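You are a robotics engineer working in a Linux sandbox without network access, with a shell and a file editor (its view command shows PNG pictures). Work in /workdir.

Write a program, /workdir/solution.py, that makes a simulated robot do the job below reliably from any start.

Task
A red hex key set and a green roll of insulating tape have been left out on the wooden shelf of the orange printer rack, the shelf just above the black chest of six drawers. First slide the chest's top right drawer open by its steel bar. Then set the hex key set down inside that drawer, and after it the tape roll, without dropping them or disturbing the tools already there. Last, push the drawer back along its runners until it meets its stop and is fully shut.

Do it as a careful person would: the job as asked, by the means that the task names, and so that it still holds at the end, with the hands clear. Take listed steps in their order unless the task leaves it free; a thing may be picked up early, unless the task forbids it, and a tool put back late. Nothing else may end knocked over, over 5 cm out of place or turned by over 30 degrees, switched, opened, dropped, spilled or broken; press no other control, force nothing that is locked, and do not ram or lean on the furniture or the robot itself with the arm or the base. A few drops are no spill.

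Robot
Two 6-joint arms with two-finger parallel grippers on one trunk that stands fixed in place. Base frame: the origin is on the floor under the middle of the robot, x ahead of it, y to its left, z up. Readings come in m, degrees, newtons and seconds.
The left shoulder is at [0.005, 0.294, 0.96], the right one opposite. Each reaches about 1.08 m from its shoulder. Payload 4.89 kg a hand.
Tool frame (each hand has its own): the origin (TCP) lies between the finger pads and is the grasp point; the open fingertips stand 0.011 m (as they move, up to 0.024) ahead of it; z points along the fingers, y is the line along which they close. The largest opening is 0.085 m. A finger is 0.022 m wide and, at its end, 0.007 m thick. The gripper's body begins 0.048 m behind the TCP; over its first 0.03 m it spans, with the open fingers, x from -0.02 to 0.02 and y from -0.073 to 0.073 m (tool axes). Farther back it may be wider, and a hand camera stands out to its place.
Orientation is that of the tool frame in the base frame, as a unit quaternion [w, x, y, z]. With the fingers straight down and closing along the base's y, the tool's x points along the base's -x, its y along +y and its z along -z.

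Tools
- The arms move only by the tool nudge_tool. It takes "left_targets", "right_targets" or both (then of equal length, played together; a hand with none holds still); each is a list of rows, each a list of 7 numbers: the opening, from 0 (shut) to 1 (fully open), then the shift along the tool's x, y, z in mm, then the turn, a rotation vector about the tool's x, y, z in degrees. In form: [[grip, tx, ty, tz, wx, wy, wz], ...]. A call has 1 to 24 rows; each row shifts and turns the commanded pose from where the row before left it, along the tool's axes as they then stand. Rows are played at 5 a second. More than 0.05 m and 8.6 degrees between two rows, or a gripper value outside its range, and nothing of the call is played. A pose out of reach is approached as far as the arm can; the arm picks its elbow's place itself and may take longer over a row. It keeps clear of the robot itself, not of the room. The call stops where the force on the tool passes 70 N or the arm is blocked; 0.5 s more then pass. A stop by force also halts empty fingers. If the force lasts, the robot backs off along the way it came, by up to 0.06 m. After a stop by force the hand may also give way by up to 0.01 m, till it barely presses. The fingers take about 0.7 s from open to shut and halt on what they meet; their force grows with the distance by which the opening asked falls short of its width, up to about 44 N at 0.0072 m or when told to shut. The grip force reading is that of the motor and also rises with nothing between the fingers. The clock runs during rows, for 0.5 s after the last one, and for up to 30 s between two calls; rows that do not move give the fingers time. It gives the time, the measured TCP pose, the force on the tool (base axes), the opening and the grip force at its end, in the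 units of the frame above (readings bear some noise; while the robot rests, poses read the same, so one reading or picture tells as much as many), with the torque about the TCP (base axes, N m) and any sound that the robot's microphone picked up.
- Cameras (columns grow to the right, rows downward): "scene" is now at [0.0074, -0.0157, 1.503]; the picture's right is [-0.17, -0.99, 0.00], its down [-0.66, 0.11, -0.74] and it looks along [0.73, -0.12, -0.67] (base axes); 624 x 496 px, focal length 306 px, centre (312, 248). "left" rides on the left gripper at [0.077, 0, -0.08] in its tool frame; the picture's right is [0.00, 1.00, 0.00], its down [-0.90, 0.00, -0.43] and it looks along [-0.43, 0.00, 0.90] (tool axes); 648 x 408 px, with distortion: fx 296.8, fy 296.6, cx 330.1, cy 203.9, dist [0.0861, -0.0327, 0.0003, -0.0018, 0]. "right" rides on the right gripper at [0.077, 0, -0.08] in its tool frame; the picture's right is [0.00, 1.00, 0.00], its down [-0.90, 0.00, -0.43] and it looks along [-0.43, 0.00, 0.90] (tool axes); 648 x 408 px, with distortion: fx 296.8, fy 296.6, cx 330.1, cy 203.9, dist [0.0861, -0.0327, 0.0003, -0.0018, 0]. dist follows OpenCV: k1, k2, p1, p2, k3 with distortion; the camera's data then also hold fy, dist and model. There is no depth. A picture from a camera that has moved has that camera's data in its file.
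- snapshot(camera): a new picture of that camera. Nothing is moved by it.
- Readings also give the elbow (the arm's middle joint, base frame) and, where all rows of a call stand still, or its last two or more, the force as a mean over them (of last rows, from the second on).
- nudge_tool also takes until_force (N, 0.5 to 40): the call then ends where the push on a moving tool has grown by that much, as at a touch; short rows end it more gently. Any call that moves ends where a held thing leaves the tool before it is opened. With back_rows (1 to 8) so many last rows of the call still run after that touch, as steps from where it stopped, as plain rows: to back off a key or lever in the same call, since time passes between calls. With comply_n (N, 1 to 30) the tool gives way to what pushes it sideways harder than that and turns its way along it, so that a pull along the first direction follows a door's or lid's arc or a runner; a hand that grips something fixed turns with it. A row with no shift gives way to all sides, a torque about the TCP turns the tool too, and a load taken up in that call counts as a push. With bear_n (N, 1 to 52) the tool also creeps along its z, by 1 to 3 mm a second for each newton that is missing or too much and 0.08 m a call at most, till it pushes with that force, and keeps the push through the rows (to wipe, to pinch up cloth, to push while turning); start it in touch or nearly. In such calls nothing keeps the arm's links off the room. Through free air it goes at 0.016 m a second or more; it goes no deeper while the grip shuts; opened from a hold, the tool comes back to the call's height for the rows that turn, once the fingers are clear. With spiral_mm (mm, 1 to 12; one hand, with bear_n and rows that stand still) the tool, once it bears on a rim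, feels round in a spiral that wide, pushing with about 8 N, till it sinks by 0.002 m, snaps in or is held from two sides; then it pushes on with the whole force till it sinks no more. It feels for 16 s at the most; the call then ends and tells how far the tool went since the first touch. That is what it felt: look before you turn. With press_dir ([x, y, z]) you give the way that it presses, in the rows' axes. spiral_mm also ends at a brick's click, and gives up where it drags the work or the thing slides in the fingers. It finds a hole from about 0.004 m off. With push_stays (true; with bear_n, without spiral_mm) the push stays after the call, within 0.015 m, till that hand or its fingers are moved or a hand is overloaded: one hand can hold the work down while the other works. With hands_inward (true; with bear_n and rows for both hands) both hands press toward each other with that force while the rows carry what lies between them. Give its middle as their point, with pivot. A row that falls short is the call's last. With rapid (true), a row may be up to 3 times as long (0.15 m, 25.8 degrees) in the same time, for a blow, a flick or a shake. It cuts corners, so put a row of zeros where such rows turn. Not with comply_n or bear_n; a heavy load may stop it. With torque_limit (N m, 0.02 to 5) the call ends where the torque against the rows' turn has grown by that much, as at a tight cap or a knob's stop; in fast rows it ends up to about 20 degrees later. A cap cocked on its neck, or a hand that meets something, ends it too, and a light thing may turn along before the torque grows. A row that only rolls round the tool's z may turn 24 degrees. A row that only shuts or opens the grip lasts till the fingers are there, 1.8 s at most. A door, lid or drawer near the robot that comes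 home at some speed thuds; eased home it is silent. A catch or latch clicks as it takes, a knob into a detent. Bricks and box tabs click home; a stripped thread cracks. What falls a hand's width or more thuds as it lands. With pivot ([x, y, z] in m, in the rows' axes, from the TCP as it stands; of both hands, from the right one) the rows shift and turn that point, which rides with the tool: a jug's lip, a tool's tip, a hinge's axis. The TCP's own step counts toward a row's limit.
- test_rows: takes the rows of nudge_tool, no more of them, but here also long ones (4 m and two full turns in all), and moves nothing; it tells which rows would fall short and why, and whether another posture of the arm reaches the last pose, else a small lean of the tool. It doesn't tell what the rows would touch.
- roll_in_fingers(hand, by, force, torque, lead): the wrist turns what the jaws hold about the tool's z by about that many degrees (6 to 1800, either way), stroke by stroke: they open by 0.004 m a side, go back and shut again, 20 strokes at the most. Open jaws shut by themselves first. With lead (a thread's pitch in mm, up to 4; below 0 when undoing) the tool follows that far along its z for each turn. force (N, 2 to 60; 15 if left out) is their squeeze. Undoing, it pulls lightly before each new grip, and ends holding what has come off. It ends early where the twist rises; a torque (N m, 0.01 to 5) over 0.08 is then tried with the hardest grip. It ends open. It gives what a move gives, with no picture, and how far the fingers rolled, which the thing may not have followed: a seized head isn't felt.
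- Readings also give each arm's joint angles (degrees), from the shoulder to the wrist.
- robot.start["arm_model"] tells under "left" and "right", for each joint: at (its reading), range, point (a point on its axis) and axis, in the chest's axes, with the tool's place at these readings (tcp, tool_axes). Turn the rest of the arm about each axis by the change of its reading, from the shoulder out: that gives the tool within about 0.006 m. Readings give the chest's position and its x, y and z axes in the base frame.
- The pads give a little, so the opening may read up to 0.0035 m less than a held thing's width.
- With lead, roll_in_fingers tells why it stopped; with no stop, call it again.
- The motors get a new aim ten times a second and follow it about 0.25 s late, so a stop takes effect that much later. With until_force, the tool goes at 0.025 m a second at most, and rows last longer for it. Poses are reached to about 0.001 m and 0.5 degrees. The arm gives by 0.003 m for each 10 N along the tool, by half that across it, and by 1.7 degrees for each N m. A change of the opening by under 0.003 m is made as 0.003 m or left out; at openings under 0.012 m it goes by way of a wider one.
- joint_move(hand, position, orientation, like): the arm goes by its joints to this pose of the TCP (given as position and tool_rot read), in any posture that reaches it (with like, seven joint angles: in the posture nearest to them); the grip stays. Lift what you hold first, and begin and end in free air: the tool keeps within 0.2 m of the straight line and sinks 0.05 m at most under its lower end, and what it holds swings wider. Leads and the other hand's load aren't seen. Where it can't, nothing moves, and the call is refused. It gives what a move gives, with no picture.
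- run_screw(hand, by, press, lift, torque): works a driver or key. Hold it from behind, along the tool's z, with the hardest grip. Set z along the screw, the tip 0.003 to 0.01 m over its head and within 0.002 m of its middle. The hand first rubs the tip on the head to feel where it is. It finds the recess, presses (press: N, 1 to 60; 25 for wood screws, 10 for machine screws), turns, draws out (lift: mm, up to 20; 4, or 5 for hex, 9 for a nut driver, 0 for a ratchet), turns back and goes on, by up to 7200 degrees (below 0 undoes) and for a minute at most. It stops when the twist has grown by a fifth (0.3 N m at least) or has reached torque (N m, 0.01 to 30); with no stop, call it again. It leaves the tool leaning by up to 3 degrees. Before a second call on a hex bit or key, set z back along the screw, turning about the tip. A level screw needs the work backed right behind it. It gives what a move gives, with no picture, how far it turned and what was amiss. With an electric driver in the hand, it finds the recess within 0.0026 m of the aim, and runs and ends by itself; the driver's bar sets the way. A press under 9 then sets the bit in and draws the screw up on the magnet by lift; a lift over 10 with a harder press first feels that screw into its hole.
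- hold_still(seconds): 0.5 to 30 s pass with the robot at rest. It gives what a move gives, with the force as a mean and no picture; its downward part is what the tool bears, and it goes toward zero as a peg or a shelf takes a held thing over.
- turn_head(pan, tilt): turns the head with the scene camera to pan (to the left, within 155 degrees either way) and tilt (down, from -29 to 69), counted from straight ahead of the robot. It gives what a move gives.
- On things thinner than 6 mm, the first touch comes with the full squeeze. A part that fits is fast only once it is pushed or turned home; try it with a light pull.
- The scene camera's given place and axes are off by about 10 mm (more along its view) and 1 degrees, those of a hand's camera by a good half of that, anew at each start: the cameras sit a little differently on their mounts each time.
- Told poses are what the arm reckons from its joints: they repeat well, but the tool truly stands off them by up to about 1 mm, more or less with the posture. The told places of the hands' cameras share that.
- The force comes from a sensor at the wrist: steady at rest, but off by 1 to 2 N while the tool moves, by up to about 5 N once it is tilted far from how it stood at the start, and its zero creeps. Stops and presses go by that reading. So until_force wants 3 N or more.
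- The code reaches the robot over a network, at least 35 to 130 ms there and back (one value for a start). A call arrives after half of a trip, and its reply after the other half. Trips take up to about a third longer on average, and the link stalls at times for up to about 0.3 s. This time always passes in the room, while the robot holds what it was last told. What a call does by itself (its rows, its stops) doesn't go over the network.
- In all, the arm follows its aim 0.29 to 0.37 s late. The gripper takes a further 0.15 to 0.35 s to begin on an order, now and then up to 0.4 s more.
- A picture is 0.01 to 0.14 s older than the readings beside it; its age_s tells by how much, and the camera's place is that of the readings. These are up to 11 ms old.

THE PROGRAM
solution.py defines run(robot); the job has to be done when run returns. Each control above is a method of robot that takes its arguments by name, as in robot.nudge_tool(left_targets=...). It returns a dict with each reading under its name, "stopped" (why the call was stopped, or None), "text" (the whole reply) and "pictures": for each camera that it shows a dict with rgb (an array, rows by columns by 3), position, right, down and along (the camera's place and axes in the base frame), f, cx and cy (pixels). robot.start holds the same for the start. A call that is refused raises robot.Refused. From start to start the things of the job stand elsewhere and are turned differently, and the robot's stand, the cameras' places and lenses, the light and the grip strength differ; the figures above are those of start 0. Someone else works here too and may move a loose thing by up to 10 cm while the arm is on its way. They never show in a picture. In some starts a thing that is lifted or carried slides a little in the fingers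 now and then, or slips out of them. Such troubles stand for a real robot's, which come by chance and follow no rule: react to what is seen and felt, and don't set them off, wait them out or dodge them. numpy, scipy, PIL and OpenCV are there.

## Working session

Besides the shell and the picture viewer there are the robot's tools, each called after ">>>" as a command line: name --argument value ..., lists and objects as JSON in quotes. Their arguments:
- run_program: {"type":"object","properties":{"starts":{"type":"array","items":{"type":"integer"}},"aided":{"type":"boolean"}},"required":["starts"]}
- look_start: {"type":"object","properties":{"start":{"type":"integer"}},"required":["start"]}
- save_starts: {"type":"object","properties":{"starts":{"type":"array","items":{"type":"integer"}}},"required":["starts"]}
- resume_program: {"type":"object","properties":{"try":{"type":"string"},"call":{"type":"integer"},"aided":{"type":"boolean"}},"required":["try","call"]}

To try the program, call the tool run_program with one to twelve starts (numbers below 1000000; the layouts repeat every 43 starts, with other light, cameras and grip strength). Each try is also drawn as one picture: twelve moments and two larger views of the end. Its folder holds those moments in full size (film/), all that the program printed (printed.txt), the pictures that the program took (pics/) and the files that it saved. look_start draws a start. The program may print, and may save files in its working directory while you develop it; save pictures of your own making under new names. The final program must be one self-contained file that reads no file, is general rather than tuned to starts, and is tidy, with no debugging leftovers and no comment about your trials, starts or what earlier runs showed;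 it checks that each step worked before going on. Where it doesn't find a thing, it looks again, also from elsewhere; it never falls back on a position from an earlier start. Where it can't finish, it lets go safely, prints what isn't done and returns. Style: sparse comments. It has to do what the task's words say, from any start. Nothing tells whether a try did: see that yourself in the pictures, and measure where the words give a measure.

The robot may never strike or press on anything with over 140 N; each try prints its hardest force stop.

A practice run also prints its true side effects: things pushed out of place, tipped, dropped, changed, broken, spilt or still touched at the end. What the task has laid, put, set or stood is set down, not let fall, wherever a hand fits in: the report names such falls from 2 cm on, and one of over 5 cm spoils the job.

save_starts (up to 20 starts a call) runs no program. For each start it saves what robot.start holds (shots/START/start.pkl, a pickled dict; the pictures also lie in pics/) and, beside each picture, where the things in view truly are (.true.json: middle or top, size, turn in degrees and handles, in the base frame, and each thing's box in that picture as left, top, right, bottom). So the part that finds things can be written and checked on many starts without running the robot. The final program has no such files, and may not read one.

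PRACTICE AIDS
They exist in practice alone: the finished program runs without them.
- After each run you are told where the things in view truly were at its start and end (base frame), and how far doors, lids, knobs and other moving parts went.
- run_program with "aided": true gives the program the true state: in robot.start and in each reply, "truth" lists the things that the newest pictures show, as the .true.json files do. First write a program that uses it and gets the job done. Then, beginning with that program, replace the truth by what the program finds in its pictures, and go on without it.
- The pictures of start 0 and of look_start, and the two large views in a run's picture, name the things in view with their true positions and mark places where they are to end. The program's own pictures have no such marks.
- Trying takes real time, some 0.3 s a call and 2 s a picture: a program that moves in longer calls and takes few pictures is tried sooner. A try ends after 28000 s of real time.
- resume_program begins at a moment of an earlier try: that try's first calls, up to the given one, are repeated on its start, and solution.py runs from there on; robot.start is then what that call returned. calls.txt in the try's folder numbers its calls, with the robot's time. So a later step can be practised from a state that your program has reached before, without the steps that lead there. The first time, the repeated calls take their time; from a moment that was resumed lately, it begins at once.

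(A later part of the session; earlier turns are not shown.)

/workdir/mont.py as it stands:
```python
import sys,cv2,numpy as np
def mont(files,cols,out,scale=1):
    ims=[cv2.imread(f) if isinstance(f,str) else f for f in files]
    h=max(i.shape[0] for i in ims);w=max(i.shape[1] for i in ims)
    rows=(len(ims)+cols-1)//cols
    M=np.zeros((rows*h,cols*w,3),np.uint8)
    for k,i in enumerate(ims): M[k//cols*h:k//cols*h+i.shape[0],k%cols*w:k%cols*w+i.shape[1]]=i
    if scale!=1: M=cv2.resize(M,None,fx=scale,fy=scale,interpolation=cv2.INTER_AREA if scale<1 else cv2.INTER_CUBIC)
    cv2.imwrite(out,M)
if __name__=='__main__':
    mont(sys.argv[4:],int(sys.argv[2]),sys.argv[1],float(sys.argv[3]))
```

View /workdir/v/a.png

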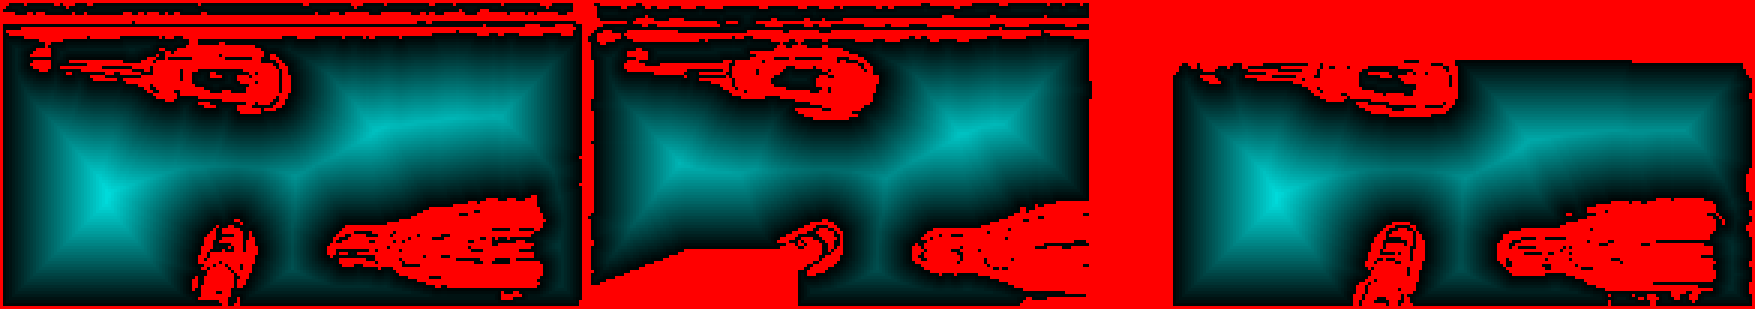

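```bash
cd /workdir && ls && cat mk.sh && wc -l parts/* && cat parts/p0_head.py parts/p1_kin.py
```

```text
cal.pkl
geo.py
geo1.py
geo2.py
geo3.py
lib.py
mk.sh
mont.py
parts
pics
runs
shots
solution.py
start0
summ.py
summ2.py
t.py
t_cal.py
t_cal2.py
t_kin.py
t_kin2.py
t_rack.py
t_thing.py
v
views.py
#!/bin/bash
cd /workdir/parts; cat p0_head.py p1_kin.py p3_view.py p2_move.py "$@" > ../solution.py
   14 parts/dbg.py
   28 parts/ex1.py
   33 parts/ex2.py
   42 parts/kin0.py
   69 parts/p0_head.py
  219 parts/p1_kin.py
   85 parts/p2_move.py
  101 parts/p3_view.py
  237 parts/p4_see.py
  828 total
"""Open the top right drawer, put the hex key set and the tape roll in it, and shut it.

Planning is done in the rack's frame: the origin is on the floor under the middle of
the shut drawer's bar, x points into the rack, y to the left and z up.
"""
import itertools

import cv2
import numpy as np
from scipy.optimize import least_squares, minimize
from scipy.spatial.transform import Rotation

X, Y, Z = np.eye(3)
HANDS = ("left", "right")


class Trouble(Exception):
    """A step could not be done."""


def pose(position=(0, 0, 0), rotation=np.eye(3)):
    out = np.eye(4)
    out[:3, :3], out[:3, 3] = rotation, position
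    return out


def turn(axis, degrees):
    return Rotation.from_rotvec(axis * np.radians(degrees)).as_matrix()


def shifted(frame, by):
    return pose(by) @ frame


def apply(frame, points):
    return points @ frame[:3, :3].T + frame[:3, 3]


def grid(*axes):
    return np.stack(np.meshgrid(*axes, indexing="ij"), -1).reshape(-1, len(axes))


def gap_between(a, b):
    """Distance in m and angle in degrees between two poses."""
    angle = Rotation.from_matrix(a[:3, :3].T @ b[:3, :3]).magnitude()
    return np.linalg.norm(a[:3, 3] - b[:3, 3]), np.degrees(angle)


def between(poses, step=0.02, angle=6.0):
    """The straight path through the poses, cut into short steps."""
    out = [poses[0]]
    for a, b in zip(poses, poses[1:]):
        length, swing = gap_between(a, b)
        count = int(max(1, np.ceil(length / step), np.ceil(swing / angle)))
        spin = Rotation.from_matrix(a[:3, :3].T @ b[:3, :3]).as_rotvec()
        part = np.arange(1, count + 1)[:, None] / count
        turns = a[:3, :3] @ Rotation.from_rotvec(part * spin).as_matrix()
        out += [pose(p, r) for p, r in zip(a[:3, 3] + part * (b - a)[:3, 3], turns)]
    return np.array(out)


def climb(score, guess, steps):
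    """The local maximum of score near guess."""
    simplex = guess + np.vstack([np.zeros(len(guess)), np.diag(steps)])
    found = minimize(lambda v: -score(v), guess, method="Nelder-Mead",
                     options={"initial_simplex": simplex, "xatol": 1e-4, "fatol": 1e-4, "maxfev": 400})
    return found.x, -found.fun


# ---------------------------------------------------------------- arms and room

SIDE = {"left": 1, "right": -1}
UPPER_ARM, FOREARM, WRIST_SIDE, WRIST_LINK, TOOL_LENGTH = 0.425, 0.3922, 0.1338, 0.0999, 0.2419
JOINT_LOW = np.radians([-165, -90, 12, -61, 14, -168])
JOINT_HIGH = np.radians([165, 107, 158, 268, 166, 168])
FULL_OPENING = 0.085

SHELF_Z, BAR_Z, FLOOR_Z, FRONT_X = 0.945, 0.762, 0.682, 0.028
BAR_HALF, BAR_WIDTH, COLUMN_Y, DRAWER_PITCH = 0.1, 0.012, 0.555, 0.1485
INNER_X, BACK_X, INNER_Y, TRAVEL = 0.058, 0.42, 0.241, 0.33

# Boxes as x, y and z ranges.
STAND = np.array([[(-0.15, 0.18), (-0.57, 0.57), (0.74, 0.80)],
                  [(-0.16, 0.16), (-0.16, 0.16), (0.00, 0.80)],
                  [(-0.12, -0.02), (-0.03, 0.03), (0.80, 1.45)],
                  [(-0.13, 0.05), (-0.08, 0.08), (1.42, 1.58)]])
ROOM = np.array([[(-0.022, 1), (-3, 3), (0.845, SHELF_Z)],      # beam and shelf
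                 [(FRONT_X, 1), (-3, 3), (0, 0.85)],            # chest
                 [(-0.008, 1), (0.45, 0.66), (0, 0.77)],        # its other bars
                 [(-0.008, 1), (-0.1, 0.1), (0, 0.63)],
                 [(-0.050, 1), (-3, -0.28), (0, 0.85)],         # printers below
                 [(-0.220, 1), (-3, -0.245), (0.86, 0.96)],     # foam aprons
                 [(0.008, 1), (-3, 0.224), (0.94, 1.8)],        # printers above
                 [(-0.020, 1), (-3, -0.11), (0.94, 1.8)],
                 [(-0.035, 1), (0.83, 0.95), (0, 3)],           # upright
                 [(-0.022, 1), (-3, 3), (1.68, 3)],             # upper shelf
                 [(-0.400, 1), (-3, 3), (1.80, 3)],             # open doors on it
                 [(-3, -1.30), (0.88, 3), (0, 0.98)],           # workbench
                 [(0.000, 1), (0.95, 3), (0.3, 1.3)],           # next bay
                 [(0.060, 0.152), (0.556, 0.76), (0.94, 1.012)],  # spool
                 [(0.030, 0.182), (0.572, 0.76), (0.94, 1.012)],
                 [(0.005, 0.207), (0.598, 0.76), (0.94, 1.052)],
                 [(0.022, 0.080), (0.755, 0.83), (0.94, 1.23)],   # spray can
                 [(0.190, 1), (0.465, 0.58), (0.94, 1.25)],     # bottle
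                 [(0.215, 1), (0.220, 0.35), (0.94, 1.16)],     # brace
                 [(0.280, 1), (0.220, 0.85), (0.94, 1.30)],     # dryer
                 [(0.500, 1), (-3, 3), (0, 3)]], float)


def drawer_boxes(out):
    """The drawer's bar, front, sides and floor when it stands out so far."""
    boxes = np.array([[(-0.007, FRONT_X), (-BAR_HALF, BAR_HALF), (0.755, 0.769)],
                      [(FRONT_X, INNER_X), (-0.27, 0.27), (0.64, 0.794)],
                      [(FRONT_X, BACK_X), (INNER_Y, 0.255), (0.66, 0.78)],
                      [(FRONT_X, BACK_X), (-0.255, -INNER_Y), (0.66, 0.78)],
                      [(FRONT_X, BACK_X), (-0.255, 0.255), (0.66, FLOOR_Z)]])
    boxes[:, 0] -= out
    return boxes


def tip_reach(opening):
    """How far the fingertips stand ahead of the TCP."""
    return 0.011 + 0.0572 * (np.sqrt(1 - ((opening / 2 - 0.005) / 0.0572) ** 2) - 0.755)


def shoulder(hand):
    return np.array([0.06, 0.42 * SIDE[hand], 0.96])


def arm_plane(heading):
    ahead = np.stack([np.cos(heading), np.sin(heading), 0 * heading], -1)
    return ahead, np.cross(Z, ahead)


def forward(hand, joints):
    """Tool poses (base frame) and the arm's corner points for rows of joint angles."""
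    side = SIDE[hand]
    q = np.atleast_2d(joints).T[..., None]
    ahead, left = arm_plane(-side * q[0, :, 0])
    inward = -side * left

    def leaning(angle):
        return np.sin(angle) * ahead + np.cos(angle) * Z

    elbow = shoulder(hand) + UPPER_ARM * leaning(q[1])
    wrist = elbow + FOREARM * leaning(q[1] + q[2])
    link = leaning(q[1] + q[2] - q[3] + np.pi / 2)
    z = np.cos(q[4]) * inward - np.sin(q[4]) * leaning(q[1] + q[2] - q[3])
    x = -np.cos(q[5]) * link + side * np.sin(q[5]) * np.cross(z, link)
    tools = np.tile(np.eye(4), (len(z), 1, 1))
    tools[:, :3] = np.stack([x, np.cross(z, x), z,
                             wrist + WRIST_SIDE * inward + WRIST_LINK * link + TOOL_LENGTH * z], -1)
    return tools, (elbow, wrist, inward, link)


def inverse(hand, tools):
    """Joint angles in the starting posture for tool poses (base frame); NaN where out of reach."""
    side = SIDE[hand]
    x, z = tools[:, :3, 0], tools[:, :3, 2]
    centre = tools[:, :3, 3] - TOOL_LENGTH * z - shoulder(hand)
    radius = np.hypot(centre[:, 0], centre[:, 1])
    heading = np.arctan2(centre[:, 1], centre[:, 0]) + side * np.arcsin(WRIST_SIDE / np.maximum(radius, 0.14))
    ahead, left = arm_plane(heading)
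    pitch = np.arctan2(-(z * ahead).sum(1), -z[:, 2])
    link = np.cos(pitch)[:, None] * ahead - np.sin(pitch)[:, None] * Z
    wrist = centre - WRIST_LINK * link
    out, up = (wrist * ahead).sum(1), wrist[:, 2]
    q3 = np.arccos(np.clip((out ** 2 + up ** 2 - UPPER_ARM ** 2 - FOREARM ** 2) / (2 * UPPER_ARM * FOREARM), -1, 1))
    q2 = np.arctan2(out, up) - np.arctan2(FOREARM * np.sin(q3), UPPER_ARM + FOREARM * np.cos(q3))
    q4 = (q2 + q3 - pitch + 1.3) % (2 * np.pi) - 1.3
    q5 = np.arccos(np.clip(-side * (left * z).sum(1), -1, 1))
    q6 = np.arctan2(side * (x * np.cross(z, link)).sum(1), -(x * link).sum(1))
    joints = np.stack([-side * heading, q2, q3, q4, q5, q6], -1)
    joints[(joints < JOINT_LOW).any(1) | (joints > JOINT_HIGH).any(1) | (radius < 0.2)] = np.nan
    return joints


def hand_balls(opening, tips):
    """Balls (x, y, z, radius) round the wrist and gripper in the tool frame."""
    half = opening / 2
    balls = [(0, 0, -0.265, 0.05), (0, 0, -0.225, 0.05), (0, 0, -0.18, 0.045), (0, 0, -0.14, 0.044),
             (0, 0, -0.10, 0.043), (0.083, 0, -0.093, 0.026), (0.055, 0, -0.11, 0.02), (-0.045, 0, -0.11, 0.025)]
    for sign in (1, -1):
        balls += [(0, sign * (0.042 + 0.22 * half), -0.068, 0.024), (0, sign * (half + 0.014), -0.038, 0.018)]
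        if tips:
            balls.append((0, sign * (half + 0.004), tip_reach(opening) - 0.012, 0.012))
    return np.array(balls)


def arm_balls(hand, joints, opening=FULL_OPENING, tips=True):
    """Centres and radii of balls that cover the arm (base frame), from the shoulder out."""
    tools, (elbow, wrist, inward, link) = forward(hand, joints)
    root = shoulder(hand) + 0 * elbow
    balls = [(root, 0.08), (root - 0.1 * Z, 0.08)]
    balls += [(root + t * (elbow - root) + 0.138 * inward, r)
              for t, r in zip(np.linspace(0, 1, 7), (0.08, 0.062, 0.06, 0.06, 0.06, 0.062, 0.08))]
    balls += [(elbow + t * (wrist - elbow) + 0.007 * inward, r)
              for t, r in zip(np.linspace(0, 1, 8), (0.072, 0.06, 0.05, 0.047, 0.047, 0.047, 0.05, 0.06))]
    balls += [(wrist + a * inward + b * link, 0.05) for a, b in ((0.07, 0), (0.134, -0.025), (0.134, 0.04))]
    own = hand_balls(opening, tips)
    carried = np.einsum("nij,kj->nki", tools[:, :3, :3], own[:, :3]) + tools[:, None, :3, 3]
    return (np.concatenate([np.stack([c for c, _ in balls], 1), carried], 1),
            np.r_[[r for _, r in balls], own[:, 3]])


def box_gap(centres, radii, boxes):
    gap = np.full(len(centres), np.inf)
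    for low, high in boxes.transpose(0, 2, 1):
        outside = np.maximum(np.maximum(low - centres, centres - high), 0)
        gap = np.minimum(gap, (np.sqrt((outside ** 2).sum(-1)) - radii).min(1))
    return gap


def ball_gap(a, radii_a, b, radii_b):
    square = (a ** 2).sum(-1)[:, :, None] + (b ** 2).sum(-1)[:, None] - 2 * a @ b.transpose(0, 2, 1)
    return (np.sqrt(np.maximum(square, 0)) - radii_a[:, None] - radii_b).min((1, 2))


class Planner:
    """Reach and clearance of one arm. site is the rack's pose in the base frame."""

    def __init__(self, hand, site, boxes, other=None):
        self.hand, self.site, self.boxes, self.other = hand, site, boxes, other

    def joints(self, tools):
        return inverse(self.hand, self.site @ np.reshape(tools, (-1, 4, 4)))

    def tools(self, joints):
        return np.linalg.inv(self.site) @ forward(self.hand, joints)[0]

    def clearance(self, joints, opening=FULL_OPENING, tips=True):
        joints = np.atleast_2d(joints)
        gap = np.full(len(joints), -1.0)
        reached = np.flatnonzero(~np.isnan(joints[:, 0]))
        for rows in np.array_split(reached, len(reached) // 2000 + 1) if len(reached) else ():
            c, r = arm_balls(self.hand, joints[rows], opening, tips)
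            gaps = [box_gap(apply(np.linalg.inv(self.site), c[:, 3:]), r[3:], self.boxes),
                    box_gap(c[:, 4:], r[4:], STAND),
                    ball_gap(c[:, 22:], r[22:], c[:, :16], r[:16]) + 0.01,
                    ball_gap(c[:, 13:22], r[13:22], c[:, :6], r[:6])]
            if self.other is not None:
                gaps.append(ball_gap(c, r + 0.02, *self.other))
            gap[rows] = np.min(gaps, 0)
        return gap

    def along(self, paths, opening=FULL_OPENING, tips=True):
        """The least clearance on each of several tool paths of equal length."""
        paths = np.asarray(paths)
        joints = self.joints(paths).reshape(len(paths), -1, 6)
        jumps = np.abs(np.diff(joints, axis=1)).max((1, 2), initial=0)
        joints[np.isnan(joints).any((1, 2)) | (jumps > 0.8)] = np.nan
        return self.clearance(joints.reshape(-1, 6), opening, tips).reshape(len(paths), -1).min(1)

    def route(self, start, goal, opening=FULL_OPENING):
        """Joint angles in short steps through free air, by way of up to two points."""
        def line(a, b):
            return np.linspace(a, b, int(np.abs(a - b).max() / 0.035) + 2)

        def length(*points):
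            return np.linalg.norm(np.diff(points, axis=0) * [2, 2, 1.5, 0.7, 0.7, 0.3], axis=1).sum()

        ends = [(q, self.clearance(q, opening)[0] - 0.002) for q in (start, goal)]
        rng = np.random.default_rng(0)
        for margin in (0.05, 0.03, 0.015):
            def free(a, b):
                path = line(a, b)
                needed = [gap + 0.04 * np.abs(path - q).max(1) for q, gap in ends]
                return (self.clearance(path, opening) >= np.minimum(margin, np.min(needed, 0))).all()

            if free(start, goal):
                return line(start, goal)
            vias = (start + rng.uniform(-0.1, 1.1, (500, 1)) * (goal - start)
                    + rng.normal(size=(500, 6)) * rng.uniform(0.05, 0.6, (500, 1)))
            vias = np.clip(vias, JOINT_LOW, JOINT_HIGH)
            vias = vias[(self.clearance(vias, opening) > margin) & ~np.isnan(self.joints(self.tools(vias))[:, 0])]
            outward, homeward = [], []
            for via in sorted(vias, key=lambda v: length(start, v, goal))[:150]:
                first, last = free(start, via), free(via, goal)
                if first and last:
                    return np.vstack([line(start, via), line(via, goal)[1:]])
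                outward += [via] if first else []
                homeward += [via] if last else []
            for a, b in sorted(itertools.product(outward, homeward), key=lambda v: length(start, *v, goal))[:150]:
                if free(a, b):
                    return np.vstack([line(start, a), line(a, b)[1:], line(b, goal)[1:]])
        return None
```

```bash
cd /workdir && cat parts/p3_view.py parts/p2_move.py parts/dbg.py parts/ex2.py
```

```text
# ---------------------------------------------------------------- pictures

class View:
    """A picture with its camera's pose (right, down, along) and the hand that carries it."""

    def __init__(self, picture, frame, tool=None, opening=FULL_OPENING):
        self.picture, self.frame, self.tool, self.opening = picture, frame, tool, opening
        self.rgb = np.asarray(picture["rgb"], np.float32)

    def pixels(self, points):
        p = self.picture
        q = (points - self.frame[:3, 3]) @ self.frame[:3, :3]
        depth = np.maximum(q[..., 2], 1e-6)
        x, y = q[..., 0] / depth, q[..., 1] / depth
        r = np.minimum(x * x + y * y, 2.2)
        k1, k2, p1, p2, k3 = p.get("dist", np.zeros(5))
        gain = 1 + k1 * r + k2 * r ** 2 + k3 * r ** 3
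        x, y = np.clip(x, -3, 3), np.clip(y, -3, 3)
        u = p["f"] * (x * gain + 2 * p1 * x * y + p2 * (r + 2 * x * x)) + p["cx"]
        v = p.get("fy", p["f"]) * (y * gain + p1 * (r + 2 * y * y) + 2 * p2 * x * y) + p["cy"]
        return np.where(q[..., 2:] > 0.01, np.stack([u, v], -1) - 0.5, -1e3)

    def sample(self, image, points):
        """The image's values where the points show, and which of them are in the picture."""
        uv = self.pixels(points)
        height, width = image.shape[:2]
        seen = (uv >= 0).all(-1) & (uv[..., 0] < width - 1) & (uv[..., 1] < height - 1)
        flat = np.zeros((-(-seen.size // 1024) * 1024, 2), np.float32)
        flat[:seen.size] = uv.reshape(-1, 2)
        values = cv2.remap(image, flat.reshape(-1, 1024, 2), None, cv2.INTER_LINEAR)
        return values.reshape(len(flat), -1)[:seen.size].reshape(seen.shape + image.shape[2:]), seen

    def rays(self):
        """The direction in which each pixel looks."""
        p = self.picture
        height, width = self.rgb.shape[:2]
        lens = np.array([[p["f"], 0, p["cx"] - 0.5], [0, p.get("fy", p["f"]), p["cy"] - 0.5], [0, 0, 1]])
        uv = grid(np.arange(height), np.arange(width))[:, None, ::-1].astype(float)
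        flat = cv2.undistortPoints(uv, lens, np.array(p.get("dist", np.zeros(5)), float))
        return np.dstack([flat.reshape(height, width, 2), np.ones((height, width))]) @ self.frame[:3, :3].T


def shows_box(origin, rays, boxes):
    """Which rays from origin run into one of the boxes."""
    hit = np.zeros(rays.shape[:-1], bool)
    for box in np.asarray(boxes):
        ends = (box.T - origin) / np.where(rays == 0, 1e-9, rays)[..., None, :]
        hit |= np.maximum(ends.min(-2).max(-1), 0) < ends.max(-2).min(-1)
    return hit


def told_frame(picture):
    axes = np.column_stack([picture[k] for k in ("right", "down", "along")])
    return pose(picture["position"], Rotation.from_matrix(axes).as_matrix())


def tool_pose(readings, hand):
    w, x, y, z = readings[hand + "_tool_rot"]
    return pose(readings[hand + "_position"], Rotation.from_quat([x, y, z, w]).as_matrix())


STRIP = (0.011, 0.0438, 0.0490, -0.0246, 0.0095)


def strip_edges(gap):
    """Point pairs just inside and outside the light strips on the open fingers (tool frame)."""
    x, inner, outer, root, tip = STRIP
    along, across = np.linspace(root + 0.002, tip - 0.002, 12), np.linspace(inner + 0.001, outer - 0.001, 5)
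    edges = ([(x, inner, z, 0, -1, 0) for z in along] + [(x, y, root, 0, 0, -1) for y in across]
             + [(x, outer, z, 0, 1, 0) for z in along] + [(x, y, tip, 0, 0, 1) for y in across])
    edges = np.vstack([edges, np.array(edges) * [1, -1, 1, 1, -1, 1]])
    on_finger = np.tile(np.arange(34) < 17, 2)
    return edges[:, :3] - gap * edges[:, 3:], edges[:, :3] + gap * edges[:, 3:], on_finger


def calibrate(picture, tool):
    """The correction to a hand camera's told frame, from where its own fingers show."""
    told = np.linalg.inv(tool) @ told_frame(picture)
    view = View(picture, told)

    def contrast(image, shifts, gap):
        inside, outside, on_finger = strip_edges(gap)
        a, b = (view.sample(image, p - shifts[:, None])[0] for p in (inside, outside))
        step = np.where(on_finger, np.tanh(1.5 * (a - b).min(-1)), 0.7 * np.tanh(1.5 * np.abs(a - b).max(-1)))
        patchy = np.abs(a - np.median(a, axis=1, keepdims=True)).max(-1)
        return (step - np.tanh(patchy)).mean(1)

    bright = np.log(view.rgb + 20)
    span = np.arange(-0.016, 0.0161, 0.0016)
    shifts = grid(span, span, 1.6 * span) @ told[:3, :3].T
    scores = contrast(cv2.GaussianBlur(bright, (0, 0), 1.5), shifts, 0.002)
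    sharp = cv2.GaussianBlur(bright, (0, 0), 0.8)
    fits = []
    for shift in shifts[np.argsort(-scores)[:4]]:
        for gap in (0.0012, 0.0005):
            shift, score = climb(lambda v: contrast(sharp, v[None], gap)[0], shift, [gap] * 3)
        fits.append((score, shift))
    score, shift = max(fits, key=lambda f: f[0])
    return pose(shift @ told[:3, :3]), score


# ---------------------------------------------------------------- moving

def rows_for(start, poses, opening, step, angle):
    """nudge_tool rows that follow the poses, each at most so long."""
    fine = between([start, *poses], step / 4, angle / 4)
    rows, last = [], start
    for here, after in zip(fine[1:], [*fine[2:], None]):
        if after is None or (np.array(gap_between(last, after)) > (step, angle)).any():
            change = np.linalg.inv(last) @ here
            spin = Rotation.from_matrix(change[:3, :3]).as_rotvec(degrees=True)
            rows.append(([min(opening / FULL_OPENING, 1.0), *(1000 * change[:3, 3]), *spin], here))
            last = here
    return rows


class Body:
    """The robot, seen from the rack's frame."""

    def __init__(self, robot):
        self.robot, self.now = robot, robot.start
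        self.site, self.drawer_out = np.eye(4), 0.0
        self.asked = dict.fromkeys(HANDS, FULL_OPENING)
        self.mount = {"scene": np.eye(4)}

    def tool(self, hand):
        return np.linalg.inv(self.site) @ tool_pose(self.now, hand)

    def joints(self, hand):
        return np.radians(np.delete(self.now[hand + "_joint angles"], 2))

    def force(self, hand):
        return self.now[hand + "_wrist_force"] @ self.site[:3, :3]

    def width(self, hand):
        return self.now[hand + "_opening"]

    def planner(self, hand, alone=False, drawer=True):
        boxes = np.vstack([ROOM, drawer_boxes(self.drawer_out)]) if drawer else ROOM
        other = HANDS[hand == "left"]
        return Planner(hand, self.site, boxes, None if alone else arm_balls(other, self.joints(other)))

    def view(self, camera):
        """A new picture, with its camera in the rack's frame."""
        picture = self.robot.snapshot(camera=camera)["pictures"][camera]
        return View(picture, np.linalg.inv(self.site) @ told_frame(picture) @ self.mount[camera])

    def nudge(self, hand, rows, **options):
        self.now = self.robot.nudge_tool(**{hand + "_targets": np.array(rows, float).tolist()}, **options)
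        return self.now["stopped"]

    def follow(self, hand, poses, step=0.03, angle=6.0, **options):
        """Move the tool through the poses; gives the reason if it was stopped."""
        while True:
            rows = rows_for(self.tool(hand), poses, self.asked[hand], step, angle)
            stopped = self.nudge(hand, [row for row, _ in rows[:24]], **options)
            if stopped or len(rows) <= 24:
                return stopped
            poses = [p for _, p in rows[24:]]

    def reach(self, hand, poses, step=0.03, angle=6.0):
        """Move through free air and check that the tool arrived."""
        stopped = self.follow(hand, poses, step, angle)
        for _ in range(2):
            miss, swing = gap_between(self.tool(hand), poses[-1])
            if stopped or miss > 0.04 or (miss < 0.002 and swing < 1):
                break
            stopped = self.follow(hand, poses[-1:], step, angle)
        miss, swing = gap_between(self.tool(hand), poses[-1])
        if stopped or miss > 0.008 or swing > 4:
            raise Trouble(f"the {hand} hand did not get where it was sent ({stopped or f'{miss:.3f} m short'})")

    def travel(self, hand, goal):
        planner = self.planner(hand)
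        joints = planner.joints(goal)[0]
        path = None if np.isnan(joints[0]) else planner.route(self.joints(hand), joints, self.asked[hand])
        if path is None:
            raise Trouble(f"no free way for the {hand} hand")
        self.reach(hand, planner.tools(path[1:]), 0.04, 7.5)

    def grip(self, hand, opening):
        self.asked[hand] = opening
        self.nudge(hand, [[min(opening / FULL_OPENING, 1.0)] + [0] * 6])
        return self.width(hand)


import pickle as _pk
_n=Body.nudge
def _nudge(self,hand,rows,**o):
    r=_n(self,hand,rows,**o);L=self.now
    np.set_printoptions(suppress=True,precision=4,linewidth=200)
    print('  t',L['time_s'],hand[0],len(rows),self.tool(hand)[:3,3],'F',self.force(hand).round(1),'w',L[hand+'_opening'],np.degrees(self.joints(hand)).round().astype(int),o or '',(r or '')[:110],*[l for l in L['text'].split('\n') if 'sound' in l or 'reach' in l or 'heard' in l or 'short' in l])
    return r
Body.nudge=_nudge
_v=Body.view;_k=[0]
def _view(self,camera):
    v=_v(self,camera);_k[0]+=1
    _pk.dump(dict(picture=v.picture,frame=v.frame,site=self.site,out=self.drawer_out,now={k:x for k,x in self.now.items() if k!='pictures'},camera=camera,mount=self.mount[camera]),open('v%02d.pkl'%_k[0],'wb'))
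    print('  view',_k[0],camera);return v
Body.view=_view
G=np.array([[0,0,1.],[1,0,0],[0,1,0]])
def bar(out,yaw,pitch,flip,back=0):
    R=turn(Y,pitch)@turn(Z,yaw)@G@turn(Z,180*flip);return pose(np.array([-out,0,BAR_Z])-back*R[:,2],R)
DOWN=np.diag([-1.,1,-1])
def run(robot):
    b=Body(robot);T={t['name']:t for t in robot.start['truth']}
    H=np.array(T['top right drawer']['handles'][0]);b.site=pose(H*[1,1,0])
    for h in HANDS: b.mount[h]=calibrate(robot.start['pictures'][h],tool_pose(robot.start,h))[0]
    b.travel('left',pose([-.35,.55,1.25],turn(Y,95)@DOWN));b.view('left');b.travel('left',pose([-.35,.55,1.2],DOWN))
    h='right'
    b.travel(h,bar(0,-15,5,0,.12));b.view(h)
    b.grip(h,.04)
    b.reach(h,[bar(0,-15,5,0,.03)])
    b.follow(h,[bar(0,-15,5,0,-.02)],.005,until_force=4)
    b.follow(h,[shifted(b.tool(h),[-.004,0,0])])
    b.grip(h,0);x0=b.tool(h)[0,3]
    b.follow(h,[shifted(b.tool(h),[-.08,0,0])],.012,comply_n=6)
    print(b.tool(h))
    b.grip(h,.03);b.drawer_out=x0-b.tool(h)[0,3]
    b.reach(h,[bar(b.drawer_out,-15,50,0)]);b.grip(h,0)
    x1=b.tool(h)[0,3]
    b.follow(h,[shifted(b.tool(h),[-(.315-b.drawer_out),0,0])],.012,comply_n=6)
    print(b.tool(h))
    b.grip(h,.03);b.drawer_out+=x1-b.tool(h)[0,3]
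    b.reach(h,[bar(b.drawer_out,-15,50,0,.05)]);b.view(h)
    b.grip(h,.085)
    b.travel(h,pose([-.3,-.3,1.15],DOWN));b.view(h);b.view('scene')
    h='left'
    b.travel(h,pose([-.16,.0,.98],DOWN));b.view(h)
    b.travel(h,pose([-.16,.05,.9],turn(Z,-90)@DOWN));b.view(h)
    b.travel(h,pose([-.12,.0,.88],turn(Y,-10)@DOWN));b.view(h)
    b.travel(h,pose([.05,.39,1.12],turn(Y,-10)@DOWN));b.view(h)
    r=robot.snapshot(camera='scene');print(r['truth'])
```

```bash
cd /workdir && cat parts/p4_see.py; cat lib.py summ.py t_thing.py
```

```text
# ---------------------------------------------------------------- finding the rack

def ramp(values, low, high):
    return np.clip((values - low) / (high - low), 0, 1).astype(np.float32)


def site_at(x, y, heading):
    return pose([x, y, 0], turn(Z, heading))


def rack_colours(view, blur):
    """How orange, blue, black and steel-bright each pixel is."""
    r, g, b = view.rgb.transpose(2, 0, 1)
    grey = view.rgb.mean(2)
    layers = [ramp((r - np.maximum(g, b)) / (r + 30), 0.25, 0.45), ramp((b - np.maximum(r, g)) / (b + 30), 0.2, 0.4),
              ramp(grey, 65, 35), ramp(view.rgb.min(2), 35, 110)]
    return cv2.GaussianBlur(np.dstack(layers), (0, 0), blur)


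def bar_marks(y, z, clear):
    """Points (x, y, z, weight) that are bright on a bar and dark beside it."""
    on = grid([0], y + np.linspace(-1, 1, 13) * (BAR_HALF - 0.3 * clear), [z], [1])
    beside = [(on + [dx, 0, dz, 0]) * [1, 1, 1, -0.25] for dx, dz in clear * np.array([(1, 1), (1, -1), (-1, 1), (-1, -1)])]
    ends = [(0, y + sign * (BAR_HALF + d * clear), z, weight)
            for sign in (1, -1) for d, weight in ((-0.3, 2), (0.3, -2), (1.5, -1), (-1.5, 1))]
    return np.vstack([on, *beside, ends])


def rack_marks(clear):
    """For each colour layer, the points (x, y, z, weight) where the rack shows it or does not."""
    length = np.linspace(-0.2, 0.8, 15)
    beams = [grid([-0.02], length, [middle + side * (0.039 + d * clear)], [weight])
             for middle in (0.885, 0.311) for side in (1, -1) for d, weight in ((-0.8, 0.5), (0.8, -0.5))]
    upright = grid([-0.025], [0.865, 0.915], np.linspace(0.15, 1.3, 12), [1])
    chest = grid([FRONT_X], np.linspace(-0.22, 0.76, 10), [0.55, 0.7], [0.5])
    bars = [bar_marks(y, BAR_Z - k * DRAWER_PITCH, clear) for y in (0, COLUMN_Y) for k in range(3)]
    return [np.vstack(beams), upright, chest, np.vstack(bars)]


def support(view, layer, sites, marks):
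    """The weighted sum of the layer over the marks, for each of the rack's poses."""
    points = np.einsum("nij,kj->nki", sites[:, :3, :3], marks[:, :3]) + sites[:, None, :3, 3]
    values, seen = view.sample(np.ascontiguousarray(layer), points)
    return (values * seen) @ marks[:, 3]


def find_rack(views):
    """The rack's pose from pictures in the base frame, or None if they leave it in doubt."""
    soft = [rack_colours(v, 2.5) for v in views]
    sharp = [rack_colours(v, 1.0) for v in views]

    def total(sites, colours, marks):
        return sum(support(v, c[..., k], np.array(sites), m) for v, c in zip(views, colours) for k, m in enumerate(marks))

    length = np.linspace(-1.2, 1.2, 17)
    beams = np.vstack([grid([-0.02], length, [0.885, 0.311], [1]), grid([-0.02], length, [0.6], [-0.5])])
    lines = [site_at(d * np.cos(np.radians(a)), d * np.sin(np.radians(a)), a)
             for a in np.arange(-135, 135.1, 1.5) for d in np.arange(0.4, 1.3, 0.015)]
    line = lines[np.argmax(total(lines, soft, [beams]))]

    wide, fine = rack_marks(0.016), rack_marks(0.009)
    offsets = grid(np.arange(-0.03, 0.031, 0.01), np.arange(-1.5, 1.5, 0.015), [0])
    scores = total([line @ pose(o) for o in offsets], soft, wide)
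    best = offsets[np.argmax(scores)]
    rival = offsets[np.argmax(np.where(np.abs(offsets[:, 1] - best[1]) > 0.25, scores, -np.inf))]
    fits = []
    for offset in (best, rival):
        fit = np.array([offset[0], offset[1], 0])
        for colours, marks in ((soft, wide), (sharp, fine)):
            fit, score = climb(lambda v: total([line @ site_at(*v)], colours, marks)[0], fit, [0.008, 0.01, 0.7])
        fits.append((score, line @ site_at(*fit)))
    (score, site), (second, _) = sorted(fits, key=lambda f: -f[0])
    DBG.append((score, second))
    return site if score > 60 and score > 1.2 * second else None


def refine_rack(view):
    """The correction to the rack's frame from a close picture of the shut chest."""
    fit = np.zeros(3)
    for blur, clear, span in ((4, 0.016, 1.0), (1.5, 0.008, 0.25)):
        colours, marks = rack_colours(view, blur), rack_marks(clear)

        def total(fits):
            sites = np.array([site_at(*f) for f in fits])
            return sum(support(view, colours[..., k], sites, marks[k]) for k in (0, 3))

        fits = fit + span * grid(*(np.linspace(-a, a, 13) for a in (0.03, 0.03, 3.6)))
        fit = fits[np.argmax(total(fits))]
    return site_at(*climb(lambda v: total([v])[0], fit, [0.001, 0.001, 0.1])[0])


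def find_bar(view, near, far):
    """How far out the drawer's bar is seen between two bounds and how far aside, or None."""
    def score(places, layer, clear):
        return support(view, layer, np.array([pose([-out, y, 0]) for out, y in places]), bar_marks(0, BAR_Z, clear))

    soft, sharp = (rack_colours(view, blur)[..., 3] for blur in (4, 1.5))
    places = grid(np.arange(near, far, 0.003), np.arange(-0.021, 0.022, 0.003))
    place = places[np.argmax(score(places, soft, 0.014))]
    place, found = climb(lambda v: score([v], sharp, 0.008)[0], place, [0.003, 0.003])
    DBG.append(('bar', place, found))
    return place if found > 8 else None


# ---------------------------------------------------------------- finding the things

HEX_SET, TAPE = "hex key set", "tape roll"
# Both are slabs with round ends: length, diameter of the ends, thickness.
SLABS = {HEX_SET: (0.105, 0.028, 0.034), TAPE: (0.062, 0.062, 0.019)}
SHELF_ZONE = np.array([(-0.02, 0.30), (0.20, 0.64)])
BEAM = [[(-0.026, -0.003), (-3, 3), (0.84, 0.93)]]


class Thing:
    """A thing lying on its face or standing on its edge, on a surface at height level."""

    def __init__(self, name, on_edge, level, x, y, heading):
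        self.name, self.on_edge, self.level = name, on_edge, level
        self.middle, self.heading = np.array([x, y]), heading
        self.length, rounding, thickness = SLABS[name]
        self.width, self.height = (thickness, rounding) if on_edge else (rounding, thickness)
        self.round = self.width == self.length
        self.misfit, self.sure = 0.0, False

    def frame(self):
        return pose([*self.middle, self.level], turn(Z, self.heading))

    def outline(self):
        length, rounding, thickness = SLABS[self.name]
        angles = np.radians(np.arange(5, 360, 10))
        x = rounding / 2 * np.cos(angles) + np.sign(np.cos(angles)) * (length - rounding) / 2
        across = rounding / 2 * np.sin(angles)
        points = np.vstack([np.c_[x, across, 0 * x + face * thickness / 2] for face in (1, -1)])
        return apply(self.frame(), (points[:, [0, 2, 1]] if self.on_edge else points) + self.height / 2 * Z)

    def gap_to(self, points):
        """How far points lie from the thing, seen from above."""
        local = (points[..., :2] - self.middle) @ turn(Z, self.heading)[:2, :2]
        return np.hypot(np.maximum(np.abs(local[..., 0]) - (self.length - self.width) / 2, 0),
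                        local[..., 1]) - self.width / 2


def finger_pixels(view, rays):
    half, tip = view.opening / 2, tip_reach(view.opening)
    boxes = [[(-0.015, 0.015), sorted((sign * (half - 0.003), sign * (half + thick))), (-0.06, end)]
             for sign in (1, -1) for thick, end in ((0.013, tip + 0.003), (0.045, tip - 0.025))]
    return shows_box(apply(np.linalg.inv(view.tool), view.frame[:3, 3]), rays @ view.tool[:3, :3], boxes)


def fit_outline(view, name, level, pixels, ground, unknown):
    """The lie of the thing whose outline best encloses the pixels; ground is where they point to."""
    angles = np.radians(np.arange(0, 360, 15))
    ways = np.stack([np.cos(angles), np.sin(angles)])
    extent = (pixels @ ways).max(0) + 0.5
    cut = unknown[tuple(pixels[(pixels @ ways).argmax(0)].T[::-1])]
    middle = ground.mean(0)
    axis = np.linalg.eigh(np.cov(ground.T))[1][:, 1]
    scale = np.linalg.norm(view.frame[:3, 3] - [*middle, level]) / view.picture["f"]
    fits = []
    for on_edge in (True, False):
        def misses(v):
            miss = (extent - (view.pixels(Thing(name, on_edge, level, *v).outline()) @ ways).max(0)) * scale
            return np.where(cut & (miss < 0), 0.02 * miss, miss)

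        found = least_squares(misses, [*middle, np.degrees(np.arctan2(axis[1], axis[0]))],
                              x_scale=[0.01, 0.01, 10], loss="soft_l1", f_scale=0.001, max_nfev=25)
        thing = Thing(name, on_edge, level, *found.x)
        thing.heading *= not thing.round
        thing.misfit = np.sqrt((found.fun ** 2).sum() / max((~cut).sum() - 3, 1)) + 0.002 * cut.mean() ** 2
        thing.sure = thing.misfit < 0.0025 and cut.mean() < 0.65
        if cut.mean() < 0.85:
            fits.append(thing)
    return fits


def find_thing(view, name, level, zone):
    """The thing on the surface at this level, within the zone's x and y ranges, or None."""
    rays, origin = view.rays(), view.frame[:3, 3]
    ground = origin[:2] + rays[..., :2] * ((level + 0.014 - origin[2]) / np.minimum(rays[..., 2:], -1e-3))
    inside = ((ground > zone[:, 0] - 0.04) & (ground < zone[:, 1] + 0.04)).all(-1)
    hidden = finger_pixels(view, rays) | shows_box(origin, rays, BEAM) | ~inside
    hidden[[0, -1]] = hidden[:, [0, -1]] = True
    if (~hidden).sum() < 500:
        return None
    rgb = cv2.GaussianBlur(view.rgb, (0, 0), 0.8)
    grey = np.median(rgb[~hidden], 0) + 5
    r, g, b = (rgb * np.clip(grey.mean() / grey, 0.8, 1.25)).transpose(2, 0, 1)
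    if name == HEX_SET:
        coloured = r - np.maximum(g, b) - np.abs(g - b) > 0.22 * (r + 25)
    else:
        coloured = g - np.maximum(r, b) > 0.16 * (g + 25)
    _, labels, stats, _ = cv2.connectedComponentsWithStats((coloured & ~hidden).astype(np.uint8))
    blobs = [k for k in np.argsort(-stats[:, 4])[:9] if k and stats[k, 4] >= 30]
    middles = {k: ground[labels == k].mean(0) for k in blobs}
    groups = set()
    for k in blobs:
        near = [j for j in blobs if np.linalg.norm(middles[j] - middles[k]) < 0.06]
        groups |= {frozenset(near)} | {frozenset((k, j)) for j in near}
    unknown = cv2.dilate(hidden.astype(np.uint8), np.ones((5, 5))) > 0
    fits = []
    for group in groups:
        member = np.isin(labels, list(group))
        if np.ptp(ground[member], axis=0).max() > 0.035:
            fits += fit_outline(view, name, level, np.argwhere(member)[:, ::-1], ground[member], unknown)
    fits = [f for f in fits if f.misfit < 0.006 and ((f.middle > zone[:, 0]) & (f.middle < zone[:, 1])).all()]
    return min(fits, key=lambda f: f.misfit, default=None)


class Floor:
    """The bare part of the open drawer's floor, from a picture taken above it."""
    CELL = 0.0025

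    def __init__(self, view, out):
        self.corner = np.array([INNER_X - out, -INNER_Y])
        xs, ys = np.arange(INNER_X - out, 0, self.CELL), np.arange(-INNER_Y, INNER_Y, self.CELL)
        points = grid(xs, ys, [FLOOR_Z]).reshape(len(xs), len(ys), 3)
        image, seen = view.sample(np.log(cv2.GaussianBlur(view.rgb, (0, 0), 1.2) + 20), points)
        rays = points - view.frame[:3, 3]
        walls = np.vstack([drawer_boxes(out)[:4], BEAM])
        walls[:, 2, 0] = np.maximum(walls[:, 2, 0], FLOOR_Z + 0.02)
        seen &= ~finger_pixels(view, rays) & ~shows_box(view.frame[:3, 3], rays, walls)

        def smooth(cells):
            weight = cv2.GaussianBlur(seen.astype(np.float32), (0, 0), cells)[..., None]
            return cv2.GaussianBlur(image * seen[..., None], (0, 0), cells) / np.maximum(weight, 1e-3)

        self.bare = seen & (np.abs(smooth(0.8) - smooth(3)).max(-1) < 0.07)
        self.room = self.CELL * cv2.distanceTransform(np.pad(self.bare, 1).astype(np.uint8), cv2.DIST_L2, 5)

    def room_at(self, points):
        """How far it is from these points to the nearest thing or wall."""
        cells = np.rint((points[..., :2] - self.corner) / self.CELL).astype(int) + 1
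        cells = np.clip(cells, 0, np.array(self.room.shape) - 1)
        return self.room[cells[..., 0], cells[..., 1]]


DBG = []
import pickle,glob,json,os,sys
for f in ('p0_head','p1_kin','p3_view','p2_move','p4_see','p5_task'):
    if os.path.exists(f'/workdir/parts/{f}.py'): exec(open(f'/workdir/parts/{f}.py').read())
from mont import mont
np.set_printoptions(suppress=True,precision=4,linewidth=200)
def lv(run,k):
    d=pickle.load(open('%s/v%02d.pkl'%(run,k),'rb'));h=d['camera'];return (View(d['picture'],d['frame']) if h=='scene' else View(d['picture'],d['frame'],np.linalg.inv(d['site'])@tool_pose(d['now'],h),d['now'][h+'_opening'])),d
def line(im,v,P,col=(0,255,255),s=1):
    P=np.array(P,float);Q=np.vstack([np.linspace(a,b,20) for a,b in zip(P,P[1:])]);uv=v.pixels(Q)
    cv2.polylines(im,[np.int32(((uv+.5)*s-.5)*8)],False,col,1,cv2.LINE_AA,3)
def rect(x0,x1,y0,y1,z): return [(x0,y0,z),(x1,y0,z),(x1,y1,z),(x0,y1,z),(x0,y0,z)]
def big(v,s=1.5): return cv2.resize(v.picture['rgb'][...,::-1],None,fx=s,fy=s,interpolation=cv2.INTER_CUBIC)
import json,pickle,glob,sys,numpy as np
def load(s):
    d=pickle.load(open(f'shots/{s}/start.pkl','rb'))
    T={}
    for c in ['scene','left','right']:
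        for t in json.load(open(f'shots/{s}/pics/000_{c}.true.json'))['things']: T[t['name']]=t
    dr=T['top right drawer']
    yaw=np.arctan2(-dr['axis'][1],-dr['axis'][0]);H=np.array(dr['handles'][0])
    return d,T,H,yaw
ALL=sorted(int(x.split('/')[1]) for x in glob.glob('shots/*'))
if __name__=='__main__':
  for s in ALL:
    d,T,H,yaw=load(s)
    R=np.array([[np.cos(yaw),np.sin(yaw)],[-np.sin(yaw),np.cos(yaw)]])
    f=lambda p:np.round(R@(np.array(p[:2])-H[:2]),3)
    h=T.get('hex key set');t=T.get('insulating tape')
    print(s,'H',H,'yaw %.1f'%np.degrees(yaw),'| hex',h and f(h['centre']),h and round(h['yaw']-np.degrees(yaw)),'| tape',t and f(t['centre']),'|Lbase',f([.06,.42]),'Rbase',f([.06,-.42]),'door',f(T['printer eleven door']['centre']) if 'printer eleven door' in T else None, 'L',f(d['left_position']),'R',f(d['right_position']))
from lib import *
from summ import load,ALL
import time
cal=pickle.load(open('cal.pkl','rb'))
for s in ALL:
    d,T,H,yaw=load(s);true=site_at(H[0],H[1],np.degrees(yaw));I=np.linalg.inv(true);c='left';p=d['pictures'][c]
    v=View(p,I@told_frame(p)@cal[s,c],I@tool_pose(d,c));o=''
    for n,tn in ((HEX_SET,'hex key set'),(TAPE,'insulating tape')):
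        t0=time.time();t=find_thing(v,n,SHELF_Z,SHELF_ZONE)
        if t: o+=' | %s e%d err %s dh %.1f mis %.1f %s'%(n[:3],t.on_edge,((t.middle-apply(I,np.array(T[tn]['centre']))[:2])*1000).round(1),0 if t.round else (t.heading+np.degrees(yaw)-T[tn]['yaw']+90)%180-90,t.misfit*1000,'S' if t.sure else '')
    if o: print(s,o)
v,d=lv('runs/007_start0',9)
for n in SLABS: t0=time.time();t=find_thing(v,n,SHELF_Z,SHELF_ZONE);print(vars(t),time.time()-t0)
ims=[]
for k in (6,7,8):
    v,d=lv('runs/007_start0',k);f=Floor(v,.3096);ims.append(cv2.resize(np.dstack([np.uint8(f.room*2500)]*2+[np.uint8(f.room==0)*255]),None,fx=3,fy=3,interpolation=0))
    print([find_thing(v,n,FLOOR_Z,np.array([(-.25,0.1),(-.24,.24)])) for n in SLABS])
mont(ims,3,'v/a.png')
```

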